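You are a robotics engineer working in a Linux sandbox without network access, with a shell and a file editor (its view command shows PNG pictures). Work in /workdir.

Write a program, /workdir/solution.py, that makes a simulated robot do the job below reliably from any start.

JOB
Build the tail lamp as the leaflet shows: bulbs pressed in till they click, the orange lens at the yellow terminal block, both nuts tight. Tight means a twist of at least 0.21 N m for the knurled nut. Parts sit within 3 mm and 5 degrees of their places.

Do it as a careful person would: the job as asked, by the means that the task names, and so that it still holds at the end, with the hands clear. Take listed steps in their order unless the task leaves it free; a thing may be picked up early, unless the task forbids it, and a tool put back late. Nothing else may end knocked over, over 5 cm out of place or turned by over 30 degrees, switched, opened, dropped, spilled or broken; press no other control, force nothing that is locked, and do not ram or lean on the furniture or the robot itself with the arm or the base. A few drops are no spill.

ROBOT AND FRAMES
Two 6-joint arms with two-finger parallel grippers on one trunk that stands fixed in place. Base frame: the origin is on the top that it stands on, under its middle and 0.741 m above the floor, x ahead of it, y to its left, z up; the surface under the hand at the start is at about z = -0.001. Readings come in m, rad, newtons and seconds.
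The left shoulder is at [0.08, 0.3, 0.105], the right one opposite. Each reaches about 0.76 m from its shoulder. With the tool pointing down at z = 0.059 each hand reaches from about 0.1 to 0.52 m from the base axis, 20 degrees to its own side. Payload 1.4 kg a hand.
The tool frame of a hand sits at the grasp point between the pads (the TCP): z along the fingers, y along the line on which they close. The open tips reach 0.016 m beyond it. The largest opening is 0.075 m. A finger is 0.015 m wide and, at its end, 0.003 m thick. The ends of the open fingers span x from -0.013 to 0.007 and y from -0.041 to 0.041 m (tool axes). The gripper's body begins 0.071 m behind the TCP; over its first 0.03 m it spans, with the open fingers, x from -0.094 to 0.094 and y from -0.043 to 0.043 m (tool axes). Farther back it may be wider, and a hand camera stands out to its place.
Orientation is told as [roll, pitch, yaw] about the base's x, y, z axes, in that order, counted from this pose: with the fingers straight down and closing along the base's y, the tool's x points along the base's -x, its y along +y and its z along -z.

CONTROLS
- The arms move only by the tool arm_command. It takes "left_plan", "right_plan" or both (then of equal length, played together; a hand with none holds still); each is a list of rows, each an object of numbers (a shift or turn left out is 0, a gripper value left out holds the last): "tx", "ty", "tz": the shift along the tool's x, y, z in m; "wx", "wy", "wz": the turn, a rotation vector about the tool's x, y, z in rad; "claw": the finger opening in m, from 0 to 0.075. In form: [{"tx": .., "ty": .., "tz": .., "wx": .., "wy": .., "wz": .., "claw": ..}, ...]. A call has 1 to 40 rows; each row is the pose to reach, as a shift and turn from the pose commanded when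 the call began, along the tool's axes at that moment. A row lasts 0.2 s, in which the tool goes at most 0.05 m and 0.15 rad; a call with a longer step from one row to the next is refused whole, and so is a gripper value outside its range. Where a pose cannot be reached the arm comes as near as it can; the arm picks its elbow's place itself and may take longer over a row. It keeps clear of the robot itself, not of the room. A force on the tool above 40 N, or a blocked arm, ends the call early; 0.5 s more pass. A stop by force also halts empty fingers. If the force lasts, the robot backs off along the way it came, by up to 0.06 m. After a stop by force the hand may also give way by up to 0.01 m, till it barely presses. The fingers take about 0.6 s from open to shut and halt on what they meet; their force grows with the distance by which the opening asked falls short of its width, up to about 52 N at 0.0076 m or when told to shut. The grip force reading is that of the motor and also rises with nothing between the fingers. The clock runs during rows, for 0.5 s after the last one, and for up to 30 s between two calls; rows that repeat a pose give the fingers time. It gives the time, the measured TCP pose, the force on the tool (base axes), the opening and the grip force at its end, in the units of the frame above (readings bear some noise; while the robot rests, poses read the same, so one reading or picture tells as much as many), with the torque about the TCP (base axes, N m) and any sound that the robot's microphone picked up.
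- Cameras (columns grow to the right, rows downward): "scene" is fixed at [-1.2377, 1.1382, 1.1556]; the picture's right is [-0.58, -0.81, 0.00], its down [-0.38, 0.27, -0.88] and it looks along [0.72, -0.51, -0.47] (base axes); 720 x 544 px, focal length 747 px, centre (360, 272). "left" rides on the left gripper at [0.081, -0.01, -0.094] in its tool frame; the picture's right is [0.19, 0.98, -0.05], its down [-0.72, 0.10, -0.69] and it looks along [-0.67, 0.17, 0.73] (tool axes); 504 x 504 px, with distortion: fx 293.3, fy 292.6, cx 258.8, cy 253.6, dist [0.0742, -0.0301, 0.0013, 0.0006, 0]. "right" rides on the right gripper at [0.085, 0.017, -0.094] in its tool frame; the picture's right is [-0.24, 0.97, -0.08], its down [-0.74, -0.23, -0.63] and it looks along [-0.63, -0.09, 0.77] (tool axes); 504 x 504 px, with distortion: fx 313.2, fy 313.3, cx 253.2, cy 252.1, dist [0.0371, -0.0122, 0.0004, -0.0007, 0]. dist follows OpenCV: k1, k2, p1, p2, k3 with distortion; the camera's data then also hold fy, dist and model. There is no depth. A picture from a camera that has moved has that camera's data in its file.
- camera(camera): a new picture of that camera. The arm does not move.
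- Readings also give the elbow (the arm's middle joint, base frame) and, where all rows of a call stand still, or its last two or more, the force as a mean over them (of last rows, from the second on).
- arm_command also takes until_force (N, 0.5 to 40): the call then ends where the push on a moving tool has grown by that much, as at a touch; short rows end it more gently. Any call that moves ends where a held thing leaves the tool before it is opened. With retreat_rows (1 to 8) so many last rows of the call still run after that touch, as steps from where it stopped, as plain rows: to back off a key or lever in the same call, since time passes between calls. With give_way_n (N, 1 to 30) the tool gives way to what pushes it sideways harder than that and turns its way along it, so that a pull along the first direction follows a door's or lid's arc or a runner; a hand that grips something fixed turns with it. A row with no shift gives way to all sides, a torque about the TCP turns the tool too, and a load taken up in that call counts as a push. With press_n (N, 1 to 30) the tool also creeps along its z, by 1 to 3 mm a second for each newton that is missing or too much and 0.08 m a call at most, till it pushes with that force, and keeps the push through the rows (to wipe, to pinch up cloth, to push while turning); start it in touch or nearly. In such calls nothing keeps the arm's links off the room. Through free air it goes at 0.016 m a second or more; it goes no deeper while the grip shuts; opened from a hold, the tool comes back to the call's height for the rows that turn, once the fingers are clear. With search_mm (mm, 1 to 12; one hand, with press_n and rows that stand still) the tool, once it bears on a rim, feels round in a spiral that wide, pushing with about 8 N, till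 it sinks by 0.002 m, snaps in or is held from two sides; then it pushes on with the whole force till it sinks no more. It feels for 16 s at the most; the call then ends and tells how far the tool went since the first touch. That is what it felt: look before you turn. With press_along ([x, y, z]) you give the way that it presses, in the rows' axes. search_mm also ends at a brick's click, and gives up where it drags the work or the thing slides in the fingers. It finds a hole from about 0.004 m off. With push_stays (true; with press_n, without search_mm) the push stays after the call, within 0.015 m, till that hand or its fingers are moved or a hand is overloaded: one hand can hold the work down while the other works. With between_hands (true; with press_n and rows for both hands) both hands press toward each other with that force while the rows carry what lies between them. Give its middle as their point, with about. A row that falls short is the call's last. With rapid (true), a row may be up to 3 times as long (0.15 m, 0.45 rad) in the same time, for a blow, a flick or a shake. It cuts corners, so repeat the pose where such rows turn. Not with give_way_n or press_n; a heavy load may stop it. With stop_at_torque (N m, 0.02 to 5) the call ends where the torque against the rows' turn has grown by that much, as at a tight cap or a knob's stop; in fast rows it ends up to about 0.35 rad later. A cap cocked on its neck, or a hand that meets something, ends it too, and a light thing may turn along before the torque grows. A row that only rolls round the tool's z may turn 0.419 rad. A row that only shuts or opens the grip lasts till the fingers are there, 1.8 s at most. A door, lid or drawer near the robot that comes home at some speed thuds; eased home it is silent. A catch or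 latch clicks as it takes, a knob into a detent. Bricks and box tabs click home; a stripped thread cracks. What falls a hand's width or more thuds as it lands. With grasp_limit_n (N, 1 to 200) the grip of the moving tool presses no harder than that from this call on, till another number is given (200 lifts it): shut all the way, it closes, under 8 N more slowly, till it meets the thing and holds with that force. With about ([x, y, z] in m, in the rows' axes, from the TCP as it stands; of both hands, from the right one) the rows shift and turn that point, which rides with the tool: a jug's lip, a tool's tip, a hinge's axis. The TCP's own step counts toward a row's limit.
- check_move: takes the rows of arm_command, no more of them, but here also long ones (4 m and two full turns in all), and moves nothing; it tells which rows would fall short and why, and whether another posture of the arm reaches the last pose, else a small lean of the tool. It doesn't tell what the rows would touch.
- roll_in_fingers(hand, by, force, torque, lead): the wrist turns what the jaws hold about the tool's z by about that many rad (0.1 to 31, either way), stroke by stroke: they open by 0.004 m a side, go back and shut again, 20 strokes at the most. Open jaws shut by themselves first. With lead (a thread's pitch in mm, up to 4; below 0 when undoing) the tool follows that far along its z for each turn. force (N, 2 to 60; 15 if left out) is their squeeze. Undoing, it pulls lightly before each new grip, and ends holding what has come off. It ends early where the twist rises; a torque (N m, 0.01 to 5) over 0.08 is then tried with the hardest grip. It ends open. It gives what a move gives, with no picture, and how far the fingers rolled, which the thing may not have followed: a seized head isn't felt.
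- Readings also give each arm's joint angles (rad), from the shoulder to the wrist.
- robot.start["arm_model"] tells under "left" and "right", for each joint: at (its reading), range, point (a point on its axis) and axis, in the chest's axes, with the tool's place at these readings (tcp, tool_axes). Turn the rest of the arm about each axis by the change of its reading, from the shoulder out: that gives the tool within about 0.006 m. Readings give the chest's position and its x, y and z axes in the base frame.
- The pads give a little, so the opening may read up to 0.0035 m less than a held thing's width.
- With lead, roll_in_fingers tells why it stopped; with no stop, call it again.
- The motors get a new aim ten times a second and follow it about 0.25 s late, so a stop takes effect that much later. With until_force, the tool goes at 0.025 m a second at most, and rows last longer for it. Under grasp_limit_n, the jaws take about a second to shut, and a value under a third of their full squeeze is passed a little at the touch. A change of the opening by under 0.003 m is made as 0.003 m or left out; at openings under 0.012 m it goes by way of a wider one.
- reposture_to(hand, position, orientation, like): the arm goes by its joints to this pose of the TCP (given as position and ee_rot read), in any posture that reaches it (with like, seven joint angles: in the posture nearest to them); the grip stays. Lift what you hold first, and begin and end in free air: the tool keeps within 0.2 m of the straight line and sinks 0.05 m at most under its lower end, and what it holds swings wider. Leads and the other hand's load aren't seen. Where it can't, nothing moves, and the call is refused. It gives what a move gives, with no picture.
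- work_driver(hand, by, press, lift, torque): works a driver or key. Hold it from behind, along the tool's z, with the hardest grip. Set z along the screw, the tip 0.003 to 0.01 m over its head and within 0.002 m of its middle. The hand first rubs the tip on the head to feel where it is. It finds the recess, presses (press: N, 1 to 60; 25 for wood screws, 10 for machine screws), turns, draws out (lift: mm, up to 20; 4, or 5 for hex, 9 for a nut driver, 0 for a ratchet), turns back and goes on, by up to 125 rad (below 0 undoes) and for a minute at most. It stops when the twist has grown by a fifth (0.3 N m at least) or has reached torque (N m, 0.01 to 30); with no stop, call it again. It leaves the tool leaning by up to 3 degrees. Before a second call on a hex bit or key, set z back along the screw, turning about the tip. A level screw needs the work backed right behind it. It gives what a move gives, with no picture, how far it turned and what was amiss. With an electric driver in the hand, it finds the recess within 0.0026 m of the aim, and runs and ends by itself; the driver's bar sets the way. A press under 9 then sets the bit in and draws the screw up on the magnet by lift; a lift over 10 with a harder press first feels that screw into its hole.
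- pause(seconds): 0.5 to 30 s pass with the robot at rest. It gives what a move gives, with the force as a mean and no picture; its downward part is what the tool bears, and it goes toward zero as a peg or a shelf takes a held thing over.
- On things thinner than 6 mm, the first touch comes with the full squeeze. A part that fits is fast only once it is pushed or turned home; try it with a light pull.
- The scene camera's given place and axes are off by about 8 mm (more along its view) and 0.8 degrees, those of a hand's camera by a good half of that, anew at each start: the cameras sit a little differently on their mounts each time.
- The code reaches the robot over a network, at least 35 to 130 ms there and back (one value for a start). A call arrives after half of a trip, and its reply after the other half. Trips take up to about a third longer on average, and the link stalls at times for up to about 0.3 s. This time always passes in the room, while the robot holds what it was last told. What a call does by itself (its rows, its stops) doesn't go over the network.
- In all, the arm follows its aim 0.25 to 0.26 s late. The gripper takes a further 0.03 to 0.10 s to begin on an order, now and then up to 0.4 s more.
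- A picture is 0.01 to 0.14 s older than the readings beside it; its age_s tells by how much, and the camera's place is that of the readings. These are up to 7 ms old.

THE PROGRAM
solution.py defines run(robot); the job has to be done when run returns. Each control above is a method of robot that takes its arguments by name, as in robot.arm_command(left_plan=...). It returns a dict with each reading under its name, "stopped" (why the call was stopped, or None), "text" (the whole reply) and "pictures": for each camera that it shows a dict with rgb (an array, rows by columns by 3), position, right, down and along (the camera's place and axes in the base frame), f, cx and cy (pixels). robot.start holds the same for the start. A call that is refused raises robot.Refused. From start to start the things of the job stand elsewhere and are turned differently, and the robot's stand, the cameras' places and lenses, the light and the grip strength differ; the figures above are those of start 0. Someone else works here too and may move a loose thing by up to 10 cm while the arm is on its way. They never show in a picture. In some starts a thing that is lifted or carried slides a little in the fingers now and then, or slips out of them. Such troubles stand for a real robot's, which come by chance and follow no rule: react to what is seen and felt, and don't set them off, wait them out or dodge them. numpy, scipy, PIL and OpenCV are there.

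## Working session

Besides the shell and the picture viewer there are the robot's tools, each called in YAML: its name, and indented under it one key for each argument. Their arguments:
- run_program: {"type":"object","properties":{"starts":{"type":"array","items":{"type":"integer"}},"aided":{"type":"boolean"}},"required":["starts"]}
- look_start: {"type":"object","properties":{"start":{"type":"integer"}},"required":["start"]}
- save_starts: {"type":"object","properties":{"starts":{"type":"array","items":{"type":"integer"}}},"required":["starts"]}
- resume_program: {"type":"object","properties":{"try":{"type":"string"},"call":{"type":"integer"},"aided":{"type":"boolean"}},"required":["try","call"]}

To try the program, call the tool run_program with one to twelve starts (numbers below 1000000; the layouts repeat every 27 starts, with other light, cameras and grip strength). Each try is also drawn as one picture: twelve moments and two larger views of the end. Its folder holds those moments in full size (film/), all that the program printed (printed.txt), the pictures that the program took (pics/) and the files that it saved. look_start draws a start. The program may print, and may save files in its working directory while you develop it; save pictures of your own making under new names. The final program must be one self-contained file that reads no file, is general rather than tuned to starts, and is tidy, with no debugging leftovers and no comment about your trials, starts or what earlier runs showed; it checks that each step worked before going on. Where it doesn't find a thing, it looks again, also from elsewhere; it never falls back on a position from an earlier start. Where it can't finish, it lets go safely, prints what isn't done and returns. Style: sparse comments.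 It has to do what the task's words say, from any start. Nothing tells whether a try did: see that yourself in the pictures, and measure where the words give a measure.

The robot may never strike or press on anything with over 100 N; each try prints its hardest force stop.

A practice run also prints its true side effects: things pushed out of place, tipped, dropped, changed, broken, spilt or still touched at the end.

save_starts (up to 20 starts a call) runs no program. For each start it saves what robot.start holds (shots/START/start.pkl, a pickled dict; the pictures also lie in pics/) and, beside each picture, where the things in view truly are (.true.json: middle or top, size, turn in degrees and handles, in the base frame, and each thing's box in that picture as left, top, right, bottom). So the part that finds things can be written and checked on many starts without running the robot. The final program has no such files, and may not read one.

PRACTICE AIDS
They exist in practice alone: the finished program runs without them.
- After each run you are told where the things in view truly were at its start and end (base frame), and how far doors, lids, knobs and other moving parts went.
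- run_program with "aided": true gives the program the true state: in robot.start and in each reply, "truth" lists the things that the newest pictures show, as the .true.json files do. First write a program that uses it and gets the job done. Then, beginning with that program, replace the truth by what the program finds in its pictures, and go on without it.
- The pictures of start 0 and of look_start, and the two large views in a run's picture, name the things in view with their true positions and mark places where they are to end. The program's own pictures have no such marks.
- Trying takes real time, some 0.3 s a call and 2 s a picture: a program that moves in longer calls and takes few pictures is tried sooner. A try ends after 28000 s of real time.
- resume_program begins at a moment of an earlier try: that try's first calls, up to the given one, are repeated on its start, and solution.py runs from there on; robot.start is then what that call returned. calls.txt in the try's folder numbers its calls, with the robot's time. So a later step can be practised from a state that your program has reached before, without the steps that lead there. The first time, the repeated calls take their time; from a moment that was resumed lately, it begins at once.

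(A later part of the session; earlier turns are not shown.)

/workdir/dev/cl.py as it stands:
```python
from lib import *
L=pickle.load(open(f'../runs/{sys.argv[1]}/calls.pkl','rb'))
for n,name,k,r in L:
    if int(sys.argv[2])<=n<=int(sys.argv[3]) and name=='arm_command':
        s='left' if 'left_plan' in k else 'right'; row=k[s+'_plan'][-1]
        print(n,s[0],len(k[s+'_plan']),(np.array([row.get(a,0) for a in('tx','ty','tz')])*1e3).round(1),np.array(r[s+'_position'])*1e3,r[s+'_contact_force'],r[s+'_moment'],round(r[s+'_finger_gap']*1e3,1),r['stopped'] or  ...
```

```bash
cd /workdir; grep -v "settle\|CHECKP" runs/053_start224/log.txt | grep "STEP\|observe\|GRASP\|PRINT\|VERIFY" | sed 's/ sup .*grip/ grip/; s/ H \[.*//' | cut -c1-150 | sed -n 25,110p
```

```text
344 GRASP right gasket [ 291.52 -311.39   19.4 ] [-0.01 -0.01  1.  ] cost 3.4 tilt -15.0 gap 70
366 observe gasket [ 1.43  0.86 98.27] ax [-0.6   0.32] yaw 179.53 grip [-17.35  -0.31  18.37] [-0.21 15.34 -0.21]
370 observe gasket [ 1.88  0.14 79.49] ax [-0.24 -0.04] yaw 179.81 grip [-17.32  -0.32  18.31] [-0.2  15.33 -0.22]
375 observe gasket [ 1.77 -0.38 56.07] ax [ 0.03 -0.28] yaw 179.88 grip [-17.32  -0.31  18.57] [-0.1  15.99 -0.25]
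379 observe gasket [ 0.18 -1.19 68.93] ax [-0.29  0.25] yaw -179.81 grip [-17.2   -0.31  18.42] [-0.27 16.04 -0.19]
384 observe gasket [-0.78  0.23 40.42] ax [ 0.05 -0.23] yaw 179.95 grip [-17.34  -0.33  18.68] [-0.12 16.1  -0.23]
391 VERIFY gasket 0.91 [-0.83 -0.35 29.09] ax [ 0.01 -0.2 ] yaw 179.99
391 STEP orange lens -56.0 cpu 63
393 GRASP left orange lens [311.48 127.28  19.49] [-0.01 -0.    1.  ] cost 1.2 tilt -5.0 gap 55
422 observe orange lens [-56.54   1.81  64.85] ax [-0.07  0.4 ] yaw 60.21 grip [ 1.84 -0.08 26.55] [-0.33  4.34  0.38]
427 observe orange lens [-55.15   2.37  33.72] ax [-1.48 -2.03] yaw 59.35 grip [ 1.1  -0.18 26.41] [-0.16  1.98  1.26]
431 observe orange lens [-55.24   0.75  46.68] ax [-0.12 -0.08] yaw 59.71 grip [ 1.02 -0.11 26.45] [-0.39  1.9   0.95]
436 observe orange lens [-55.42   0.18  33.87] ax [-1.   -0.16] yaw 59.70 grip [ 0.92 -0.27 26.51] [0.28 1.65 0.97]
440 observe orange lens [-55.84   1.02  47.3 ] ax [-0.25 -0.32] yaw 60.14 grip [ 0.87 -0.23 26.36] [0.03 1.29 0.96]
445 observe orange lens [-57.43  -0.98  33.54] ax [1.41 1.55] yaw 60.10 grip [ 1.44 -0.05 26.32] [-0.28  3.32  0.97]
449 observe orange lens [-55.38  -0.79  47.69] ax [0.07 0.23] yaw 60.36 grip [ 1.44 -0.01 26.22] [-0.38  3.12  0.7 ]
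454 observe orange lens [-55.58   0.07  33.54] ax [-1.68 -1.16] yaw 61.38 grip [ 0.93 -0.24 26.05] [ 0.32  1.69 -0.25]
458 observe orange lens [-56.46   1.19  48.66] ax [-0.23 -0.73] yaw 59.38 grip [ 0.75 -0.23 25.84] [0.08 1.   1.94]
463 observe orange lens [-57.13  -1.26  28.53] ax [0.41 0.18] yaw 59.57 grip [ 0.83 -0.03 25.97] [-0.29  1.21  1.93]
470 VERIFY orange lens 0.88 [-56.78  -1.02  28.09] ax [ 0.22 -0.06] yaw 59.79
470 STEP red lens 0.0 cpu 71
474 GRASP left red lens [422.36 235.92  16.5 ] [0.25 0.01 0.97] cost 1.9 tilt -15.0 gap 55
501 observe red lens [-0.15  0.66 64.13] ax [-0.39  0.01] yaw 22.04 grip [ 3.49 -0.05 28.1 ] [ 0.32 13.67  2.96]
506 observe red lens [ 0.82  1.07 33.92] ax [-0.76  0.18] yaw 21.06 grip [ 3.47 -0.27 28.08] [ 0.88 13.52  4.05]
510 observe red lens [-1.05  0.33 46.63] ax [ 0.23 -0.05] yaw 21.06 grip [ 3.91 -0.1  27.62] [ 0.33 13.94  4.14]
515 observe red lens [-0.04  1.19 34.12] ax [-0.14 -0.42] yaw 21.13 grip [ 3.82 -0.13 27.66] [ 0.29 13.9   4.15]
519 observe red lens [ 0.35 -0.01 47.85] ax [-0.47 -0.54] yaw 18.78 grip [ 3.3   0.15 28.29] [ 0.08 13.28  6.51]
524 observe red lens [-0.01  0.03 34.29] ax [-0.68 -0.06] yaw 18.92 grip [ 3.13  0.06 28.21] [ 0.43 12.82  6.47]
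528 observe red lens [-0.33  1.35 49.07] ax [ 0.47 -0.2 ] yaw 17.89 grip [ 3.41  0.06 27.97] [ 0.27 13.09  7.57]
533 observe red lens [-0.69 -0.3  28.34] ax [0.22 0.22] yaw 17.81 grip [ 3.49 -0.   27.99] [ 0.54 13.18  7.54]
540 VERIFY red lens 0.86 [-0.71 -0.26 28.34] ax [0.25 0.05] yaw 17.95
540 STEP white lens 56.0 cpu 79
542 GRASP left white lens [324.51  35.35  19.51] [-0.01  0.01  1.  ] cost 1.2 tilt -5.0 gap 55
572 observe white lens [55.44  1.42 64.63] ax [-0.14  0.65] yaw 15.79 grip [ 2.08 -0.14 27.5 ] [-0.13  5.64  0.16]
577 observe white lens [56.5   1.68 34.34] ax [-0.3  -0.87] yaw 15.59 grip [ 1.82  0.1  27.64] [-0.7   5.17  0.18]
581 observe white lens [56.53  1.02 48.17] ax [0.52 0.43] yaw 15.34 grip [ 2.12  0.01 27.51] [-0.67  5.91  0.18]
586 observe white lens [56.94  1.19 34.62] ax [-0.56 -0.53] yaw 15.46 grip [ 1.9   0.15 27.51] [-0.98  5.36  0.19]
590 observe white lens [54.88 -0.09 46.04] ax [0.33 0.16] yaw 15.60 grip [ 1.99  0.08 27.47] [-0.92  5.48  0.19]
595 observe white lens [55.36 -0.33 28.79] ax [-0.18  0.18] yaw 15.70 grip [ 1.77  0.11 27.69] [-0.77  5.39  0.23]
602 VERIFY white lens 0.83 [55.   -0.46 28.79] ax [ 0.12 -0.22] yaw 15.36
602 STEP bezel 0 cpu 86
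604 GRASP right bezel [ 370.19 -310.91   17.23] [ 0.   -0.01  1.  ] cost 4.2 tilt -15.0 gap 70
628 observe bezel [ 2.79  0.02 94.25] ax [-3.21  0.28] yaw 179.80 grip [-16.24  -0.49  20.6 ] [-0.59 18.09  0.2 ]
633 observe bezel [-0.17 -1.42 58.91] ax [-0.03 -0.64] yaw -179.82 grip [-16.2   -0.48  20.86] [-0.48 18.7   0.19]
637 observe bezel [ 0.66 -2.2  72.43] ax [-0.13  0.08] yaw -179.86 grip [-16.26  -0.47  20.92] [-0.46 18.69  0.18]
642 observe bezel [ 0.93 -0.08 41.27] ax [-0.42 -0.13] yaw 179.97 grip [-16.26  -0.45  20.91] [-0.18 18.84  0.11]
649 VERIFY bezel 0.85 [ 0.29 -0.36 37.92] ax [ 0.05 -0.18] yaw -179.96
649 STEP nut -112.0 cpu 90
651 GRASP left nut [271.8  351.62  16.09] [0.01 0.01 1.  ] cost 1.8 tilt 0.0 gap 41
677 observe nut [-111.15    2.55   67.65] ax [-1.35  0.17] yaw 37.22 grip [-0.67 -0.07 21.54] [ 1.3   0.51 -2.48]
682 observe nut [-110.85    1.86   55.9 ] ax [-0.25  0.34] yaw 37.34 grip [-0.24 -0.29 20.92] [ 1.72  0.79 -2.48]
686 observe nut [-110.53    2.15   65.23] ax [-0.21  0.19] yaw 37.34 grip [-1.27 -0.03 22.34] [ 1.54  0.63 -2.49]
691 observe nut [-112.91   -1.57   55.15] ax [-0.25  0.1 ] yaw 37.74 grip [-0.51 -0.12 21.31] [ 1.65  0.56 -2.52]
695 observe nut [-111.38    0.81   69.01] ax [-0.26 -0.  ] yaw 37.65 grip [-0.86 -0.12 21.73] [ 1.68  0.36 -2.53]
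700 observe nut [-112.66   -0.73   55.68] ax [0.1  0.49] yaw 37.67 grip [-0.25 -0.28 20.98] [ 1.89  0.68 -2.54]
704 observe nut [-112.27    0.16   68.82] ax [-0.05  0.25] yaw 37.69 grip [-0.08 -0.36 20.78] [ 1.92  0.69 -2.54]
709 observe nut [-111.13   -0.03   49.46] ax [0.89 2.11] yaw 37.57 grip [-0.02 -0.65 20.73] [ 2.75  2.53 -2.39]
796 VERIFY nut 0.77 [-111.58    0.33   42.75] ax [-0.32 -0.46] yaw -0.00
796 STEP nut 112.0 cpu 100
798 GRASP left nut [422.09 355.93   8.69] [0.04 0.   1.  ] cost 2.1 tilt 0.0 gap 41
822 observe nut [110.45   0.7   66.84] ax [-3.02  0.24] yaw 7.37 grip [-1.37 -0.04 21.14] [ 0.36 -3.18 -2.18]
827 observe nut [114.53   2.15  54.69] ax [-0.94 -0.71] yaw 7.66 grip [-1.73  0.12 21.46] [-0.12 -3.63 -2.21]
831 observe nut [115.04   0.87  70.3 ] ax [-0.06  1.61] yaw 8.08 grip [-1.62  0.07 21.46] [ 1.38 -2.69 -2.71]
836 observe nut [110.55  -0.3   54.23] ax [-1.63 -0.58] yaw 8.41 grip [-2.08 -0.05 21.75] [ 0.95 -4.08 -2.73]
840 observe nut [113.74   1.77  69.81] ax [-0.97 -0.78] yaw 8.59 grip [-2.27  0.23 21.91] [ 0.09 -4.73 -2.95]
845 observe nut [111.89  -0.04  54.06] ax [ 0.22 -0.43] yaw 8.71 grip [-2.4   0.18 22.05] [-0.29 -4.44 -2.99]
849 observe nut [112.3    0.25  70.28] ax [-0.01 -0.01] yaw 8.58 grip [-1.84  0.21 21.45] [-0.29 -4.44 -3.02]
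854 observe nut [110.7   -1.75  55.29] ax [-0.7   2.23] yaw 10.60 grip [-1.73 -0.82 20.93] [ 2.   -4.65 -4.91]
858 observe nut [110.51   2.06  66.22] ax [2.8  0.85] yaw 10.91 grip [-1.25 -0.2  21.05] [ 2.31 -1.95 -4.95]
863 observe nut [111.93   0.11  54.14] ax [-2.62  1.85] yaw 11.15 grip [-2.42 -0.74 22.13] [ 4.42 -4.06 -4.99]
867 observe nut [110.81   1.51  71.33] ax [ 1.1  -0.43] yaw 11.45 grip [-1.79 -0.48 21.56] [ 4.04 -2.97 -5.06]
872 observe nut [111.98  -1.02  54.11] ax [-1.75 -0.4 ] yaw 9.59 grip [-2.49 -0.62 22.  ] [ 3.68 -4.75 -3.6 ]
876 observe nut [111.94   1.54  70.59] ax [ 0.98 -0.08] yaw 9.67 grip [-1.85 -0.36 21.45] [ 3.45 -3.57 -3.67]
881 observe nut [112.01  -0.08  54.13] ax [-1.78 -0.62] yaw 9.56 grip [-2.42 -0.66 21.75] [ 3.06 -5.22 -3.76]
885 observe nut [111.84   0.88  70.01] ax [ 2.32 -0.28] yaw 8.14 grip [-1.43 -0.23 21.15] [ 2.55 -2.45 -2.31]
890 observe nut [110.16   0.23  55.13] ax [-4.18  0.24] yaw 9.07 grip [-1.44 -0.63 19.93] [ 3.35 -6.93 -2.98]
894 observe nut [112.1    2.15  70.65] ax [-1.33 -2.45] yaw 7.59 grip [-1.83 -0.15 20.27] [ 1.25 -8.24 -1.58]
899 observe nut [113.05   0.45  47.99] ax [-0.58 -0.05] yaw 7.59 grip [-2.44 -0.11 20.88] [ 1.13 -8.79 -1.6 ]
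1054 VERIFY nut 0.79 [111.59   0.16  42.75] ax [ 0.95 -0.42] yaw 0.08
1058 PRINT The tail lamp is built.
```

run_program:
  starts: [233,234,235,236,237,238,239,240]

```text
start 233: the program ran to its end; ended at 1317 s after 858 calls; force stops 0; side effects: none; picture: runs/054_start233/film.png
truly, at the start (base frame, m): lamp housing middle [0.215, 0.231, 0.029], turned -89.0 degrees; reflector plate middle [0.226, -0.198, 0.011], turned -89.0 degrees; cork gasket middle [0.305, -0.195, 0.012], turned 90.0 degrees; lamp bezel middle [0.38, -0.197, 0.01], turned 91.0 degrees; red lens middle [0.328, 0.249, 0.014], turned 180.0 degrees; white lens middle [0.345, 0.145, 0.014], turned 112.0 degrees; push-in bulb middle [0.298, 0.455, 0.01], turned -23.0 degrees; push-in bulb middle [0.409, 0.414, 0.01], turned -13.0 degrees; knurled nut middle [0.237, 0.473, 0.008], turned 128.0 degrees; plate board middle [0.298, -0.198, 0.0], turned -89.0 degrees; lamp board middle [0.293, 0.307, 0.0], turned -89.0 degrees; tail lamp leaflet middle [0.588, 0.092, 0.123], turned -90.0 degrees
truly, at the end (base frame, m): lamp housing middle [0.215, 0.231, 0.029], turned -90.0 degrees; cork gasket middle [0.223, 0.232, 0.032], turned 90.0 degrees; lamp bezel middle [0.224, 0.232, 0.04], turned 90.0 degrees; orange lens middle [0.223, 0.292, 0.044], turned -143.0 degrees; red lens middle [0.224, 0.232, 0.044], turned 128.0 degrees; white lens middle [0.223, 0.171, 0.044], turned 81.0 degrees; knurled nut middle [0.225, 0.111, 0.053], turned 150.0 degrees; plate board middle [0.298, -0.198, 0.0], turned -89.0 degrees; lamp board middle [0.293, 0.307, 0.0], turned -90.0 degrees; tail lamp leaflet middle [0.588, 0.092, 0.123], turned -90.0 degrees

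start 234: the program ran to its end; ended at 1539 s after 995 calls; force stops 0; side effects: none; picture: runs/054_start234/film.png
truly, at the start (base frame, m): lamp housing middle [0.216, 0.155, 0.033], turned -87.0 degrees; reflector plate middle [0.244, -0.277, 0.017], turned -87.0 degrees; cork gasket middle [0.322, -0.275, 0.018], turned 93.0 degrees; lamp bezel middle [0.395, -0.269, 0.016], turned 93.0 degrees; orange lens middle [0.349, 0.066, 0.019], turned -3.0 degrees; red lens middle [0.361, 0.228, 0.019], turned -62.0 degrees; white lens middle [0.31, 0.155, 0.019], turned -165.0 degrees; push-in bulb middle [0.366, 0.343, 0.015], turned 88.0 degrees; knurled nut middle [0.395, 0.419, 0.013], turned -4.0 degrees; plate board middle [0.315, -0.273, 0.006], turned -87.0 degrees; lamp board middle [0.287, 0.231, 0.006], turned -87.0 degrees; tail lamp leaflet middle [0.589, 0.001, 0.129], turned -86.0 degrees
truly, at the end (base frame, m): lamp housing middle [0.216, 0.156, 0.033], turned -87.0 degrees; cork gasket middle [0.224, 0.156, 0.037], turned 93.0 degrees; lamp bezel middle [0.224, 0.156, 0.044], turned 93.0 degrees; orange lens middle [0.22, 0.214, 0.048], turned 29.0 degrees; red lens middle [0.223, 0.156, 0.048], turned -115.0 degrees; white lens middle [0.227, 0.099, 0.048], turned 161.0 degrees; knurled nut middle [0.231, 0.042, 0.056], turned 48.0 degrees; plate board middle [0.315, -0.273, 0.006], turned -87.0 degrees; lamp board middle [0.287, 0.231, 0.006], turned -87.0 degrees; tail lamp leaflet middle [0.589, 0.001, 0.129], turned -86.0 degrees

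start 235: the program ran to its end; ended at 1373 s after 937 calls; force stops 0; side effects: none; picture: runs/054_start235/film.png
truly, at the start (base frame, m): lamp housing middle [0.253, 0.116, 0.032], turned -95.0 degrees; reflector plate middle [0.206, -0.32, 0.018], turned -95.0 degrees; cork gasket middle [0.292, -0.33, 0.019], turned 85.0 degrees; lamp bezel middle [0.378, -0.334, 0.017], turned -101.0 degrees; orange lens middle [0.364, 0.015, 0.019], turned -76.0 degrees; red lens middle [0.379, 0.101, 0.019], turned -2.0 degrees; white lens middle [0.413, 0.183, 0.019], turned -148.0 degrees; push-in bulb middle [0.343, 0.259, 0.023], turned -152.0 degrees; push-in bulb middle [0.424, 0.234, 0.015], turned -129.0 degrees; knurled nut middle [0.28, 0.359, 0.013], turned -116.0 degrees; knurled nut middle [0.388, 0.386, 0.006], turned 152.0 degrees; plate board middle [0.286, -0.327, 0.007], turned -95.0 degrees; lamp board middle [0.328, 0.177, 0.006], turned -95.0 degrees; tail lamp leaflet middle [0.605, -0.085, 0.131], turned -95.0 degrees
truly, at the end (base frame, m): lamp housing middle [0.254, 0.116, 0.032], turned -95.0 degrees; reflector plate middle [0.261, 0.115, 0.03], turned 85.0 degrees; cork gasket middle [0.262, 0.115, 0.035], turned -95.0 degrees; lamp bezel middle [0.262, 0.115, 0.042], turned -95.0 degrees; orange lens middle [0.267, 0.168, 0.046], turned -63.0 degrees; red lens middle [0.262, 0.115, 0.046], turned -48.0 degrees; white lens middle [0.258, 0.062, 0.046], turned 147.0 degrees; knurled nut middle [0.252, 0.009, 0.053], turned 129.0 degrees; plate board middle [0.286, -0.327, 0.007], turned -95.0 degrees; tail lamp leaflet middle [0.605, -0.085, 0.131], turned -95.0 degrees; lamp board middle [0.329, 0.177,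 0.006], turned -95.0 degrees

start 236: the program ran to its end; ended at 1251 s after 967 calls; force stops 0; side effects: none; picture: runs/054_start236/film.png
truly, at the start (base frame, m): lamp housing middle [0.242, 0.134, 0.037], turned -96.0 degrees; reflector plate middle [0.199, -0.296, 0.019], turned -96.0 degrees; cork gasket middle [0.281, -0.304, 0.02], turned 84.0 degrees; lamp bezel middle [0.363, -0.312, 0.018], turned 84.0 degrees; orange lens middle [0.342, -0.002, 0.022], turned 134.0 degrees; red lens middle [0.387, 0.115, 0.022], turned -165.0 degrees; white lens middle [0.379, 0.242, 0.022], turned -64.0 degrees; push-in bulb middle [0.256, 0.332, 0.027], turned -29.0 degrees; push-in bulb middle [0.313, 0.315, 0.027], turned 104.0 degrees; push-in bulb middle [0.437, 0.342, 0.018], turned -97.0 degrees; knurled nut middle [0.293, 0.356, 0.016], turned -95.0 degrees; knurled nut middle [0.356, 0.38, 0.016], turned 112.0 degrees; lamp board middle [0.325, 0.199, 0.008], turned -96.0 degrees; plate board middle [0.276, -0.303, 0.008], turned -96.0 degrees; tail lamp leaflet middle [0.596, 0.011, 0.132], turned -93.0 degrees
truly, at the end (base frame, m): lamp housing middle [0.242, 0.134, 0.037], turned -96.0 degrees; reflector plate middle [0.25, 0.132, 0.035], turned -96.0 degrees; cork gasket middle [0.281, -0.304, 0.02], turned 84.0 degrees; lamp bezel middle [0.363, -0.312, 0.018], turned 84.0 degrees; red lens middle [0.387, 0.115, 0.022], turned -165.0 degrees; white lens middle [0.379, 0.242, 0.022], turned -64.0 degrees; push-in bulb middle [0.25, 0.133, 0.039], turned 90.0 degrees; push-in bulb middle [0.44, 0.342, 0.018], turned -43.0 degrees; knurled nut middle [0.293, 0.356, 0.016], turned -95.0 degrees; knurled nut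 middle [0.356, 0.38, 0.016], turned 112.0 degrees; plate board middle [0.276, -0.303, 0.008], turned -96.0 degrees; lamp board middle [0.325, 0.199, 0.008], turned -96.0 degrees; tail lamp leaflet middle [0.596, 0.011, 0.132], turned -93.0 degrees

start 237: the program ran to its end; ended at 1421 s after 935 calls; force stops 0; side effects: none; picture: runs/054_start237/film.png
truly, at the start (base frame, m): lamp housing middle [0.273, 0.103, 0.029], turned -95.0 degrees; reflector plate middle [0.226, -0.333, 0.015], turned -95.0 degrees; cork gasket middle [0.305, -0.344, 0.016], turned 83.0 degrees; lamp bezel middle [0.385, -0.348, 0.014], turned 85.0 degrees; orange lens middle [0.384, 0.138, 0.016], turned 8.0 degrees; red lens middle [0.45, 0.194, 0.016], turned 39.0 degrees; white lens middle [0.387, -0.006, 0.016], turned -41.0 degrees; push-in bulb middle [0.324, 0.258, 0.02], turned 15.0 degrees; push-in bulb middle [0.369, 0.3, 0.012], turned 92.0 degrees; push-in bulb middle [0.489, 0.293, 0.01], turned 30.0 degrees; knurled nut middle [0.358, 0.386, 0.003], turned -43.0 degrees; knurled nut middle [0.456, 0.347, 0.01], turned 8.0 degrees; plate board middle [0.301, -0.34, 0.004], turned -95.0 degrees; lamp board middle [0.347, 0.163, 0.003], turned -95.0 degrees; tail lamp leaflet middle [0.626, -0.058, 0.128], turned -96.0 degrees
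truly, at the end (base frame, m): lamp housing middle [0.273, 0.104, 0.029], turned -95.0 degrees; reflector plate middle [0.281, 0.104, 0.027], turned 85.0 degrees; cork gasket middle [0.28, 0.103, 0.032], turned -95.0 degrees; lamp bezel middle [0.281, 0.104, 0.038], turned -96.0 degrees; orange lens middle [0.286, 0.156, 0.042], turned 2.0 degrees; red lens middle [0.28, 0.104, 0.042], turned -20.0 degrees; white lens middle [0.275, 0.052, 0.042], turned -74.0 degrees; knurled nut middle [0.27, -0.002, 0.05], turned -172.0 degrees; plate board middle [0.301, -0.34, 0.004], turned -95.0 degrees; tail lamp leaflet middle [0.626, -0.058, 0.128], turned -96.0 degrees; lamp board middle [0.347, 0.163, 0.003], turned -95.0 degrees

start 238: the program ran to its end; ended at 1700 s after 1109 calls; force stops 0; side effects: none; picture: runs/054_start238/film.png
truly, at the start (base frame, m): lamp housing middle [0.234, 0.137, 0.035], turned -90.0 degrees; reflector plate middle [0.23, -0.296, 0.018], turned -90.0 degrees; cork gasket middle [0.313, -0.294, 0.019], turned 94.0 degrees; lamp bezel middle [0.397, -0.287, 0.017], turned 88.0 degrees; orange lens middle [0.353, 0.126, 0.021], turned 54.0 degrees; red lens middle [0.373, 0.028, 0.021], turned -168.0 degrees; white lens middle [0.374, 0.226, 0.021], turned -80.0 degrees; push-in bulb middle [0.253, 0.323, 0.025], turned -8.0 degrees; push-in bulb middle [0.311, 0.301, 0.025], turned 14.0 degrees; push-in bulb middle [0.396, 0.353, 0.016], turned -148.0 degrees; knurled nut middle [0.203, 0.392, 0.015], turned 33.0 degrees; knurled nut middle [0.378, 0.4, 0.015], turned -161.0 degrees; plate board middle [0.309, -0.296, 0.007], turned -90.0 degrees; lamp board middle [0.31, 0.209, 0.007], turned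 -90.0 degrees; tail lamp leaflet middle [0.594, -0.017, 0.131], turned -89.0 degrees
truly, at the end (base frame, m): lamp housing middle [0.234, 0.136, 0.035], turned -90.0 degrees; reflector plate middle [0.242, 0.136, 0.033], turned -90.0 degrees; cork gasket middle [0.242, 0.137, 0.038], turned -90.0 degrees; lamp bezel middle [0.243, 0.136, 0.045], turned 90.0 degrees; orange lens middle [0.243, 0.194, 0.05], turned 61.0 degrees; red lens middle [0.243, 0.136, 0.05], turned 156.0 degrees; white lens middle [0.242, 0.079, 0.05], turned -142.0 degrees; knurled nut middle [0.242, 0.02, 0.058], turned -171.0 degrees; knurled nut middle [0.243, 0.252, 0.058], turned 113.0 degrees; plate board middle [0.309, -0.296, 0.007], turned -90.0 degrees; lamp board middle [0.31, 0.209, 0.007], turned -90.0 degrees; tail lamp leaflet middle [0.594, -0.017, 0.131], turned -89.0 degrees

start 239: the program ran to its end; ended at 1260 s after 870 calls; force stops 0; side effects: none; picture: runs/054_start239/film.png
truly, at the start (base frame, m): lamp housing middle [0.254, 0.133, 0.032], turned -95.0 degrees; reflector plate middle [0.217, -0.298, 0.014], turned -95.0 degrees; cork gasket middle [0.294, -0.305, 0.015], turned 85.0 degrees; lamp bezel middle [0.375, -0.324, 0.013], turned 89.0 degrees; orange lens middle [0.329, 0.048, 0.018], turned 112.0 degrees; red lens middle [0.355, 0.195, 0.018], turned 132.0 degrees; white lens middle [0.456, 0.269, 0.018], turned 133.0 degrees; push-in bulb middle [0.29, 0.319, 0.022], turned -5.0 degrees; push-in bulb middle [0.347, 0.313, 0.022], turned 6.0 degrees; push-in bulb middle [0.443, 0.344, 0.014], turned -72.0 degrees; knurled nut middle [0.31, 0.408, 0.012], turned 109.0 degrees; knurled nut middle [0.394,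 0.363, 0.012], turned 171.0 degrees; lamp board middle [0.337, 0.199, 0.004], turned -95.0 degrees; plate board middle [0.291, -0.304, 0.004], turned -95.0 degrees; tail lamp leaflet middle [0.606, -0.048, 0.127], turned -97.0 degrees
truly, at the end (base frame, m): lamp housing middle [0.254, 0.132, 0.032], turned -95.0 degrees; reflector plate middle [0.262, 0.131, 0.03], turned -95.0 degrees; cork gasket middle [0.262, 0.131, 0.036], turned 85.0 degrees; lamp bezel middle [0.262, 0.132, 0.043], turned -95.0 degrees; orange lens middle [0.268, 0.19, 0.047], turned 129.0 degrees; red lens middle [0.262, 0.131, 0.047], turned 83.0 degrees; white lens middle [0.257, 0.073, 0.047], turned 55.0 degrees; knurled nut middle [0.273, 0.249, 0.055], turned -36.0 degrees; knurled nut middle [0.252, 0.015, 0.055], turned 10.0 degrees; plate board middle [0.291, -0.304, 0.004], turned -95.0 degrees; lamp board middle [0.337, 0.199, 0.004], turned -95.0 degrees; tail lamp leaflet middle [0.606, -0.048, 0.127], turned -97.0 degrees

start 240: the program ran to its end; ended at 1641 s after 1115 calls; force stops 0; side effects: none; picture: runs/054_start240/film.png
truly, at the start (base frame, m): lamp housing middle [0.247, 0.165, 0.033], turned -84.0 degrees; reflector plate middle [0.3, -0.265, 0.018], turned -84.0 degrees; cork gasket middle [0.373, -0.258, 0.019], turned 96.0 degrees; lamp bezel middle [0.461, -0.244, 0.017], turned 96.0 degrees; orange lens middle [0.377, 0.176, 0.02], turned 7.0 degrees; red lens middle [0.42, 0.298, 0.02], turned 166.0 degrees; white lens middle [0.386, 0.091, 0.02], turned 125.0 degrees; push-in bulb middle [0.235, 0.389, 0.016], turned 171.0 degrees; push-in bulb middle [0.333, 0.308, 0.016], turned -97.0 degrees; push-in bulb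 middle [0.377, 0.406, 0.016], turned -78.0 degrees; knurled nut middle [0.316, 0.44, 0.013], turned 47.0 degrees; plate board middle [0.37, -0.257, 0.007], turned -84.0 degrees; lamp board middle [0.313, 0.245, 0.006], turned -84.0 degrees; tail lamp leaflet middle [0.635, 0.026, 0.13], turned -84.0 degrees
truly, at the end (base frame, m): lamp housing middle [0.247, 0.165, 0.033], turned -84.0 degrees; reflector plate middle [0.255, 0.166, 0.032], turned -84.0 degrees; cork gasket middle [0.256, 0.166, 0.037], turned 97.0 degrees; lamp bezel middle [0.256, 0.166, 0.044], turned 97.0 degrees; orange lens middle [0.249, 0.223, 0.048], turned 20.0 degrees; red lens middle [0.256, 0.166, 0.048], turned 100.0 degrees; white lens middle [0.262, 0.11, 0.048], turned 167.0 degrees; knurled nut middle [0.243, 0.28, 0.056], turned -24.0 degrees; knurled nut middle [0.268, 0.053, 0.056], turned -162.0 degrees; plate board middle [0.37, -0.257, 0.007], turned -84.0 degrees; lamp board middle [0.313, 0.245, 0.006], turned -84.0 degrees; tail lamp leaflet middle [0.635, 0.026, 0.13], turned -84.0 degrees
```

```bash
cd /workdir; ./sm 054
```

```text
== 054_start233 steps 11 obs 30 cpu 82 rss 440
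858 The tail lamp is built.
== 054_start234 steps 11 obs 39 cpu 103 rss 472
237 Setback: the bulb is no longer where it was seen.
995 The tail lamp is built.
== 054_start235 steps 11 obs 46 cpu 90 rss 414
937 The tail lamp is built.
== 054_start236 steps 3 obs 5 cpu 211 rss 493
392 Setback: the bulb was stuck where it lay.
505 Setback: the bulb was not found.
615 Setback: the bulb was not found.
630 Setback: the bulb is no longer where it was seen.
677 Setback: the bulb is no longer where it was seen.
712 Setback: the bulb was missed by the fingers.
741 Setback: the bulb was missed by the fingers.
762 Setback: the bulb was missed by the fingers.
797 Setback: the bulb was missed by the fingers.
815 Setback: the bulb was missed by the fingers.
835 Setback: the bulb was missed by the fingers.
965 Setback: the bulb was not found.
965 Stopped: too many attempts failed.
967 Not fitted: bulb, gasket, orange lens, red lens, white lens, bezel, nut, nut.
== 054_start237 steps 11 obs 32 cpu 78 rss 418
935 The tail lamp is built.
== 054_start238 steps 11 obs 47 cpu 121 rss 468
273 Setback: the bulb could not be reached as it lies.
297 Setback: the bulb could not be reached as it lies.
322 Setback: the bulb could not be reached as it lies.
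345 Setback: the bulb could not be reached as it lies.
1109 The tail lamp is built.
== 054_start239 steps 11 obs 40 cpu 83 rss 457
282 'stopped in row 6 (left hand): the held thing left the tool
283 Setback: the bulb has slipped.
870 The tail lamp is built.
== 054_start240 steps 11 obs 44 cpu 109 rss 459
176 Setback: the bulb could not be reached as it lies.
569 Setback: the white lens is no longer where it was seen.
643 "stopped in row 16 (left hand): the arm was blocked (arm near the robot's body)
643 Setback: the left arm was stopped on its way.
649 Setback: the bezel was stuck where it lay.
666 Setback: the bezel had fallen against the housing.
1115 The tail lamp is built.
```

```bash
cd /workdir; grep -v "settle\|CHECKP" runs/054_start236/log.txt | sed 's/ sup .*grip/ grip/; s/ H \[.*//' | cut -c1-170 | sed -n 1,75p; cd dev; python3 cl.py 054_start236 378 393
```

```text
97 SEARCH reflector [] [0.3  0.29 0.26] cpu 15
97 SEARCH gasket [] [0.29 0.17 0.16] cpu 16
97 SEARCH bezel [] [0.21 0.16 0.15] cpu 16
101 SEARCH reflector [] [0.33 0.24 0.24] cpu 17
101 SEARCH gasket [] [0.23 0.21 0.2 ] cpu 17
101 SEARCH bezel [] [0.26 0.22 0.2 ] cpu 18
105 SEARCH reflector [] [0.32 0.3  0.27] cpu 18
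105 SEARCH gasket [] [0.31 0.22 0.2 ] cpu 19
105 SEARCH bezel [] [0.16 0.12 0.07] cpu 19
109 SEARCH reflector [] [0.43 0.22 0.  ] cpu 20
109 SEARCH gasket [] [0.28 0.23 0.21] cpu 20
109 SEARCH bezel [] [0.31 0.25 0.15] cpu 20
113 SEARCH reflector [] [0.35 0.3  0.26] cpu 21
113 SEARCH gasket [] [0.28 0.27 0.24] cpu 21
113 SEARCH bezel [] [0.54 0.25 0.25] cpu 22
117 SEARCH reflector [] [0.34 0.32 0.23] cpu 22
117 SEARCH gasket [] [0.29 0.27 0.18] cpu 23
117 SEARCH bezel [] [0.27 0.25 0.19] cpu 23
121 SEARCH reflector [] [0.38 0.33 0.27] cpu 24
121 SEARCH gasket [] [0.28 0.26 0.1 ] cpu 24
121 SEARCH bezel [] [0.22 0.21 0.07] cpu 25
125 SEARCH reflector [] [0.29 0.25 0.23] cpu 25
125 SEARCH gasket [] [0.28 0.27 0.19] cpu 26
125 SEARCH bezel [] [0.1  0.08 0.08] cpu 26
145 SEARCH orange lens [array([343.16,  -4.47,  22.22])] [0.81 0.11 0.09] cpu 28
145 SEARCH red lens [array([388.65, 112.04,  21.42])] [0.78 0.37] cpu 29
145 SEARCH white lens [array([380.65, 239.6 ,  22.18])] [0.7  0.35 0.3 ] cpu 30
145 SEARCH bulb [array([315.16, 313.23,  36.22]), array([258.05, 329.59,  35.93])] [0.78 0.74 0.44 0.43 0.41] cpu 35
145 SEARCH nut [array([295.09, 354.25,  17.81])] [0.82 0.42 0.36 0.33] cpu 38
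145 STEP reflector 0 cpu 38
153 SEARCH reflector [] [0.39 0.39 0.37] cpu 45
161 SEARCH reflector [] [0.42 0.41 0.41] cpu 51
169 SEARCH reflector [] [0.48 0.48 0.47] cpu 58
177 SEARCH reflector [] [0.37 0.37 0.37] cpu 63
185 SEARCH reflector [] [0.3  0.26 0.  ] cpu 68
196 SEARCH reflector [] [0.27 0.26 0.24] cpu 74
204 SEARCH reflector [] [0.31 0.24 0.  ] cpu 79
215 SEARCH reflector [] [0.22 0.2  0.18] cpu 85
223 SEARCH reflector [] [0.14 0.13] cpu 90
235 SEARCH reflector [array([ 197.96, -298.88,   19.84])] [0.65 0.4  0.39] cpu 97
235 GRASP right reflector [ 197.96 -298.88   19.84] [-0.01  0.    1.  ] cost 4.7 tilt -20.0 gap 72
  track grasp reflector 0.93 credit 0.98 [ 0.92 -1.18  0.61 -7.51 -2.3  -1.57]
244 LIFT reflector 18.6 [-0.1, 0.2, -2.9] [0.0, -0.06, 0.0]
254 observe reflector [-2.47  1.41 98.99] ax [ 0.32 -0.59] yaw 179.80 grip [ 0.07  0.02 15.4 ] [ 0.01 19.88  0.  ]
258 observe reflector [ 1.56 -0.64 77.49] ax [-0.32 -0.23] yaw 179.99 grip [ 0.25  0.06 15.25] [ 0.15 19.94 -0.04]
263 observe reflector [-0.34 -0.27 42.19] ax [-0.13 -0.23] yaw 179.95 grip [ 0.25  0.1  15.3 ] [ 0.32 19.88 -0.06]
  track verify reflector 0.82 credit 0.87 [-0.05 -0.01  0.    0.66 -5.02  0.78]
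270 VERIFY reflector 0.82 [ 0.24 -0.58 25.  ] ax [ 0.08 -0.29] yaw -179.93
270 STEP bulb -56.0 cpu 103
281 SEARCH bulb [] [0.52 0.51 0.47] cpu 104
289 SEARCH bulb [array([249.78, 183.66,  46.67])] [0.56 0.49 0.41] cpu 106
289 GRASP left bulb [258.05 329.59  35.93] [-0.04 -0.01  1.  ] cost 4.4 tilt -5.0 gap 39
  track grasp bulb 0.71 credit 0.71 [-1.05  0.44  0.67 -5.18  7.5  -0.18]
310 observe bulb [-56.09  -1.24  46.79] ax [ 0.33 -0.93] yaw -56.63 grip [ 0.66 -0.1  40.16] [ 0.51  5.5  11.18]
318 arm_command {'heard': 'snap'}
  track verify bulb 0.83 credit 0.83 [  0.16  -0.    -0.31  -9.07 -58.9    3.91]
324 VERIFY bulb 0.83 [-56.07   1.75  13.73] ax [-0.17 -3.41] yaw -55.87
324 STEP bulb 0.0 cpu 109
326 GRASP left bulb [315.16 313.23  36.22] [-0.01 -0.    1.  ] cost 1.1 tilt -5.0 gap 39
  track grasp bulb 0.67 credit 0.67 [-0.4   0.55  0.62 -1.98  4.22 -0.  ]
352 observe bulb [-1.19 -0.88 47.51] ax [-1.02  1.75] yaw 63.31 grip [ 1.61 -0.76 39.05] [  0.9    3.49 -11.75]
360 arm_command {'heard': 'snap'}
  track verify bulb 0.74 credit 0.74 [-0.07  0.01 -0.28  0.09  0.98  0.  ]
366 VERIFY bulb 0.74 [-0.01 -0.17 13.73] ax [-0.    0.06] yaw 63.39
366 STEP bulb 56.0 cpu 112
374 GRASP right bulb [249.78 183.66  46.67] [-0.22 -0.78  0.58] cost 12.3 tilt 24.0 gap 28
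  track grasp bulb 0.48 credit 0.32 [ 0.42 -2.81 -2.52  7.61 32.84 68.2 ]
392 PRINT Setback: the bulb was stuck where it lay.
395 STEP bulb 56.0 cpu 114
406 SEARCH bulb [] [0.53 0.49 0.45] cpu 117
414 SEARCH bulb [] [0.41 0.4  0.38] cpu 118
422 SEARCH bulb [] [0.41 0.39 0.37] cpu 121
430 SEARCH bulb [] [0.39 0.37 0.35] cpu 122
438 SEARCH bulb [] [0.38 0.36 0.35] cpu 124
446 SEARCH bulb [] [0.53 0.38 0.25] cpu 125
380 r 4 [ 14.  -12.   12.7] [248.  176.   78.1] [-0.8, 0.9, -0.5] [0.0, -0.02, -0.05] 27.8  
381 r 5 [11.1 -2.8 20.4] [245.4 177.5  72.9] [3.4, 3.1, 8.0] [-0.09, -0.07, -0.03] 27.8  
382 r 1 [ 0.1 -2.7 -0.4] [246.3 176.9  72.6] [-0.2, -0.1, 5.7] [-0.06, -0.05, 0.01] 27.8  
383 r 1 [ 0.5 -1.   5.2] [245.8 177.2  72.1] [-3.7, -8.5, 3.7] [0.0, -0.07, -0.14] 27.8  
384 r 1 [ 0.9 -2.8  1.9] [247.7 177.3  71.4] [-0.3, -1.3, 4.5] [-0.03, 0.07, -0.02] 27.8  
385 r 1 [1.8 2.5 2.1] [247.9 178.8  61.6] [0.3, -0.9, 6.5] [-0.13, -0.1, 0.02] 27.8  
386 r 1 [ 1.3 -1.5 -4.3] [248.3 178.5  61.9] [2.1, 4.1, 6.0] [-0.12, -0.03, 0.0] 27.8  
387 r 2 [0. 0. 0.] [249.7 178.2  61.5] [1.7, 2.5, 5.7] [-0.08, 0.01, 0.05] 22.9  
388 r 6 [-20.8   7.5 -27.8] [251.2 177.7  63.3] [-2.8, -2.8, -6.7] [0.07, -0.06, 0.04] 22.6  
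389 r 4 [14.3 -4.6 21.2] [250.3 177.8  61.9] [1.4, 1.5, 2.0] [-0.19, -0.1, 0.02] 22.6  
390 r 1 [ 1.3 -2.9  2.7] [250.2 177.9  61.7] [1.2, 1.0, 4.4] [-0.13, -0.08, 0.02] 22.6  
391 r 2 [0. 0. 0.] [249.3 178.4  63.2] [-0.2, -1.0, 0.3] [-0.02, 0.04, 0.02] 32.6  
392 r 6 [-20.9  11.1 -34. ] [250.7 178.6  90. ] [-2.0, -3.1, -1.4] [0.06, 0.02, 0.0] 32.6  
393 r 1 [ 6.1 -4.   9.9] [251.3 179.5  89.9] [-0.5, -1.6, 0.5] [-0.01, 0.05, 0.0] 32.6  
```

```bash
cd /workdir; ls runs/054_start236/pics | grep png | sed -n 20,40p | tr '\n' ' '; cat crop2.py; python3 crop2.py 1 1700 '054_start236/o0235_hunt*' '054_start236/o0289_hunt*' 
```

```text
094_right.png 099_right.png 1004_right.png 1008_right.png 1012_right.png 1016_right.png 1021_right.png 1025_right.png 103_right.png 108_right.png 112_right.png 117_right.png 122_right.png 127_right.png 131_right.png 136_right.png 140_right.png 145_right.png 149_right.png 157_left.png 163_left.png import sys,glob,cv2,numpy as np
cols,w=int(sys.argv[1]),int(sys.argv[2]); ims=[]
for a in sys.argv[3:]:
    for f in sorted(glob.glob('/workdir/runs/'+a)):
        im=cv2.imread(f); im=cv2.resize(im,(w,round(w*im.shape[0]/im.shape[1])),interpolation=cv2.INTER_AREA)
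        cv2.putText(im,f.split('start')[-1][:28],(3,14),0,.5,(0,255,255),1); ims.append(im)
h=max(i.shape[0] for i in ims); ims=[np.vstack([i,np.zeros((h-i.shape[0],w,3),np.uint8)]) for i in ims]
while len(ims)%cols: ims.append(0*ims[0])
cv2.imwrite('/workdir/v/a.jpg',np.vstack([np.hstack(ims[i:i+cols]) for i in range(0,len(ims),cols)]))
```

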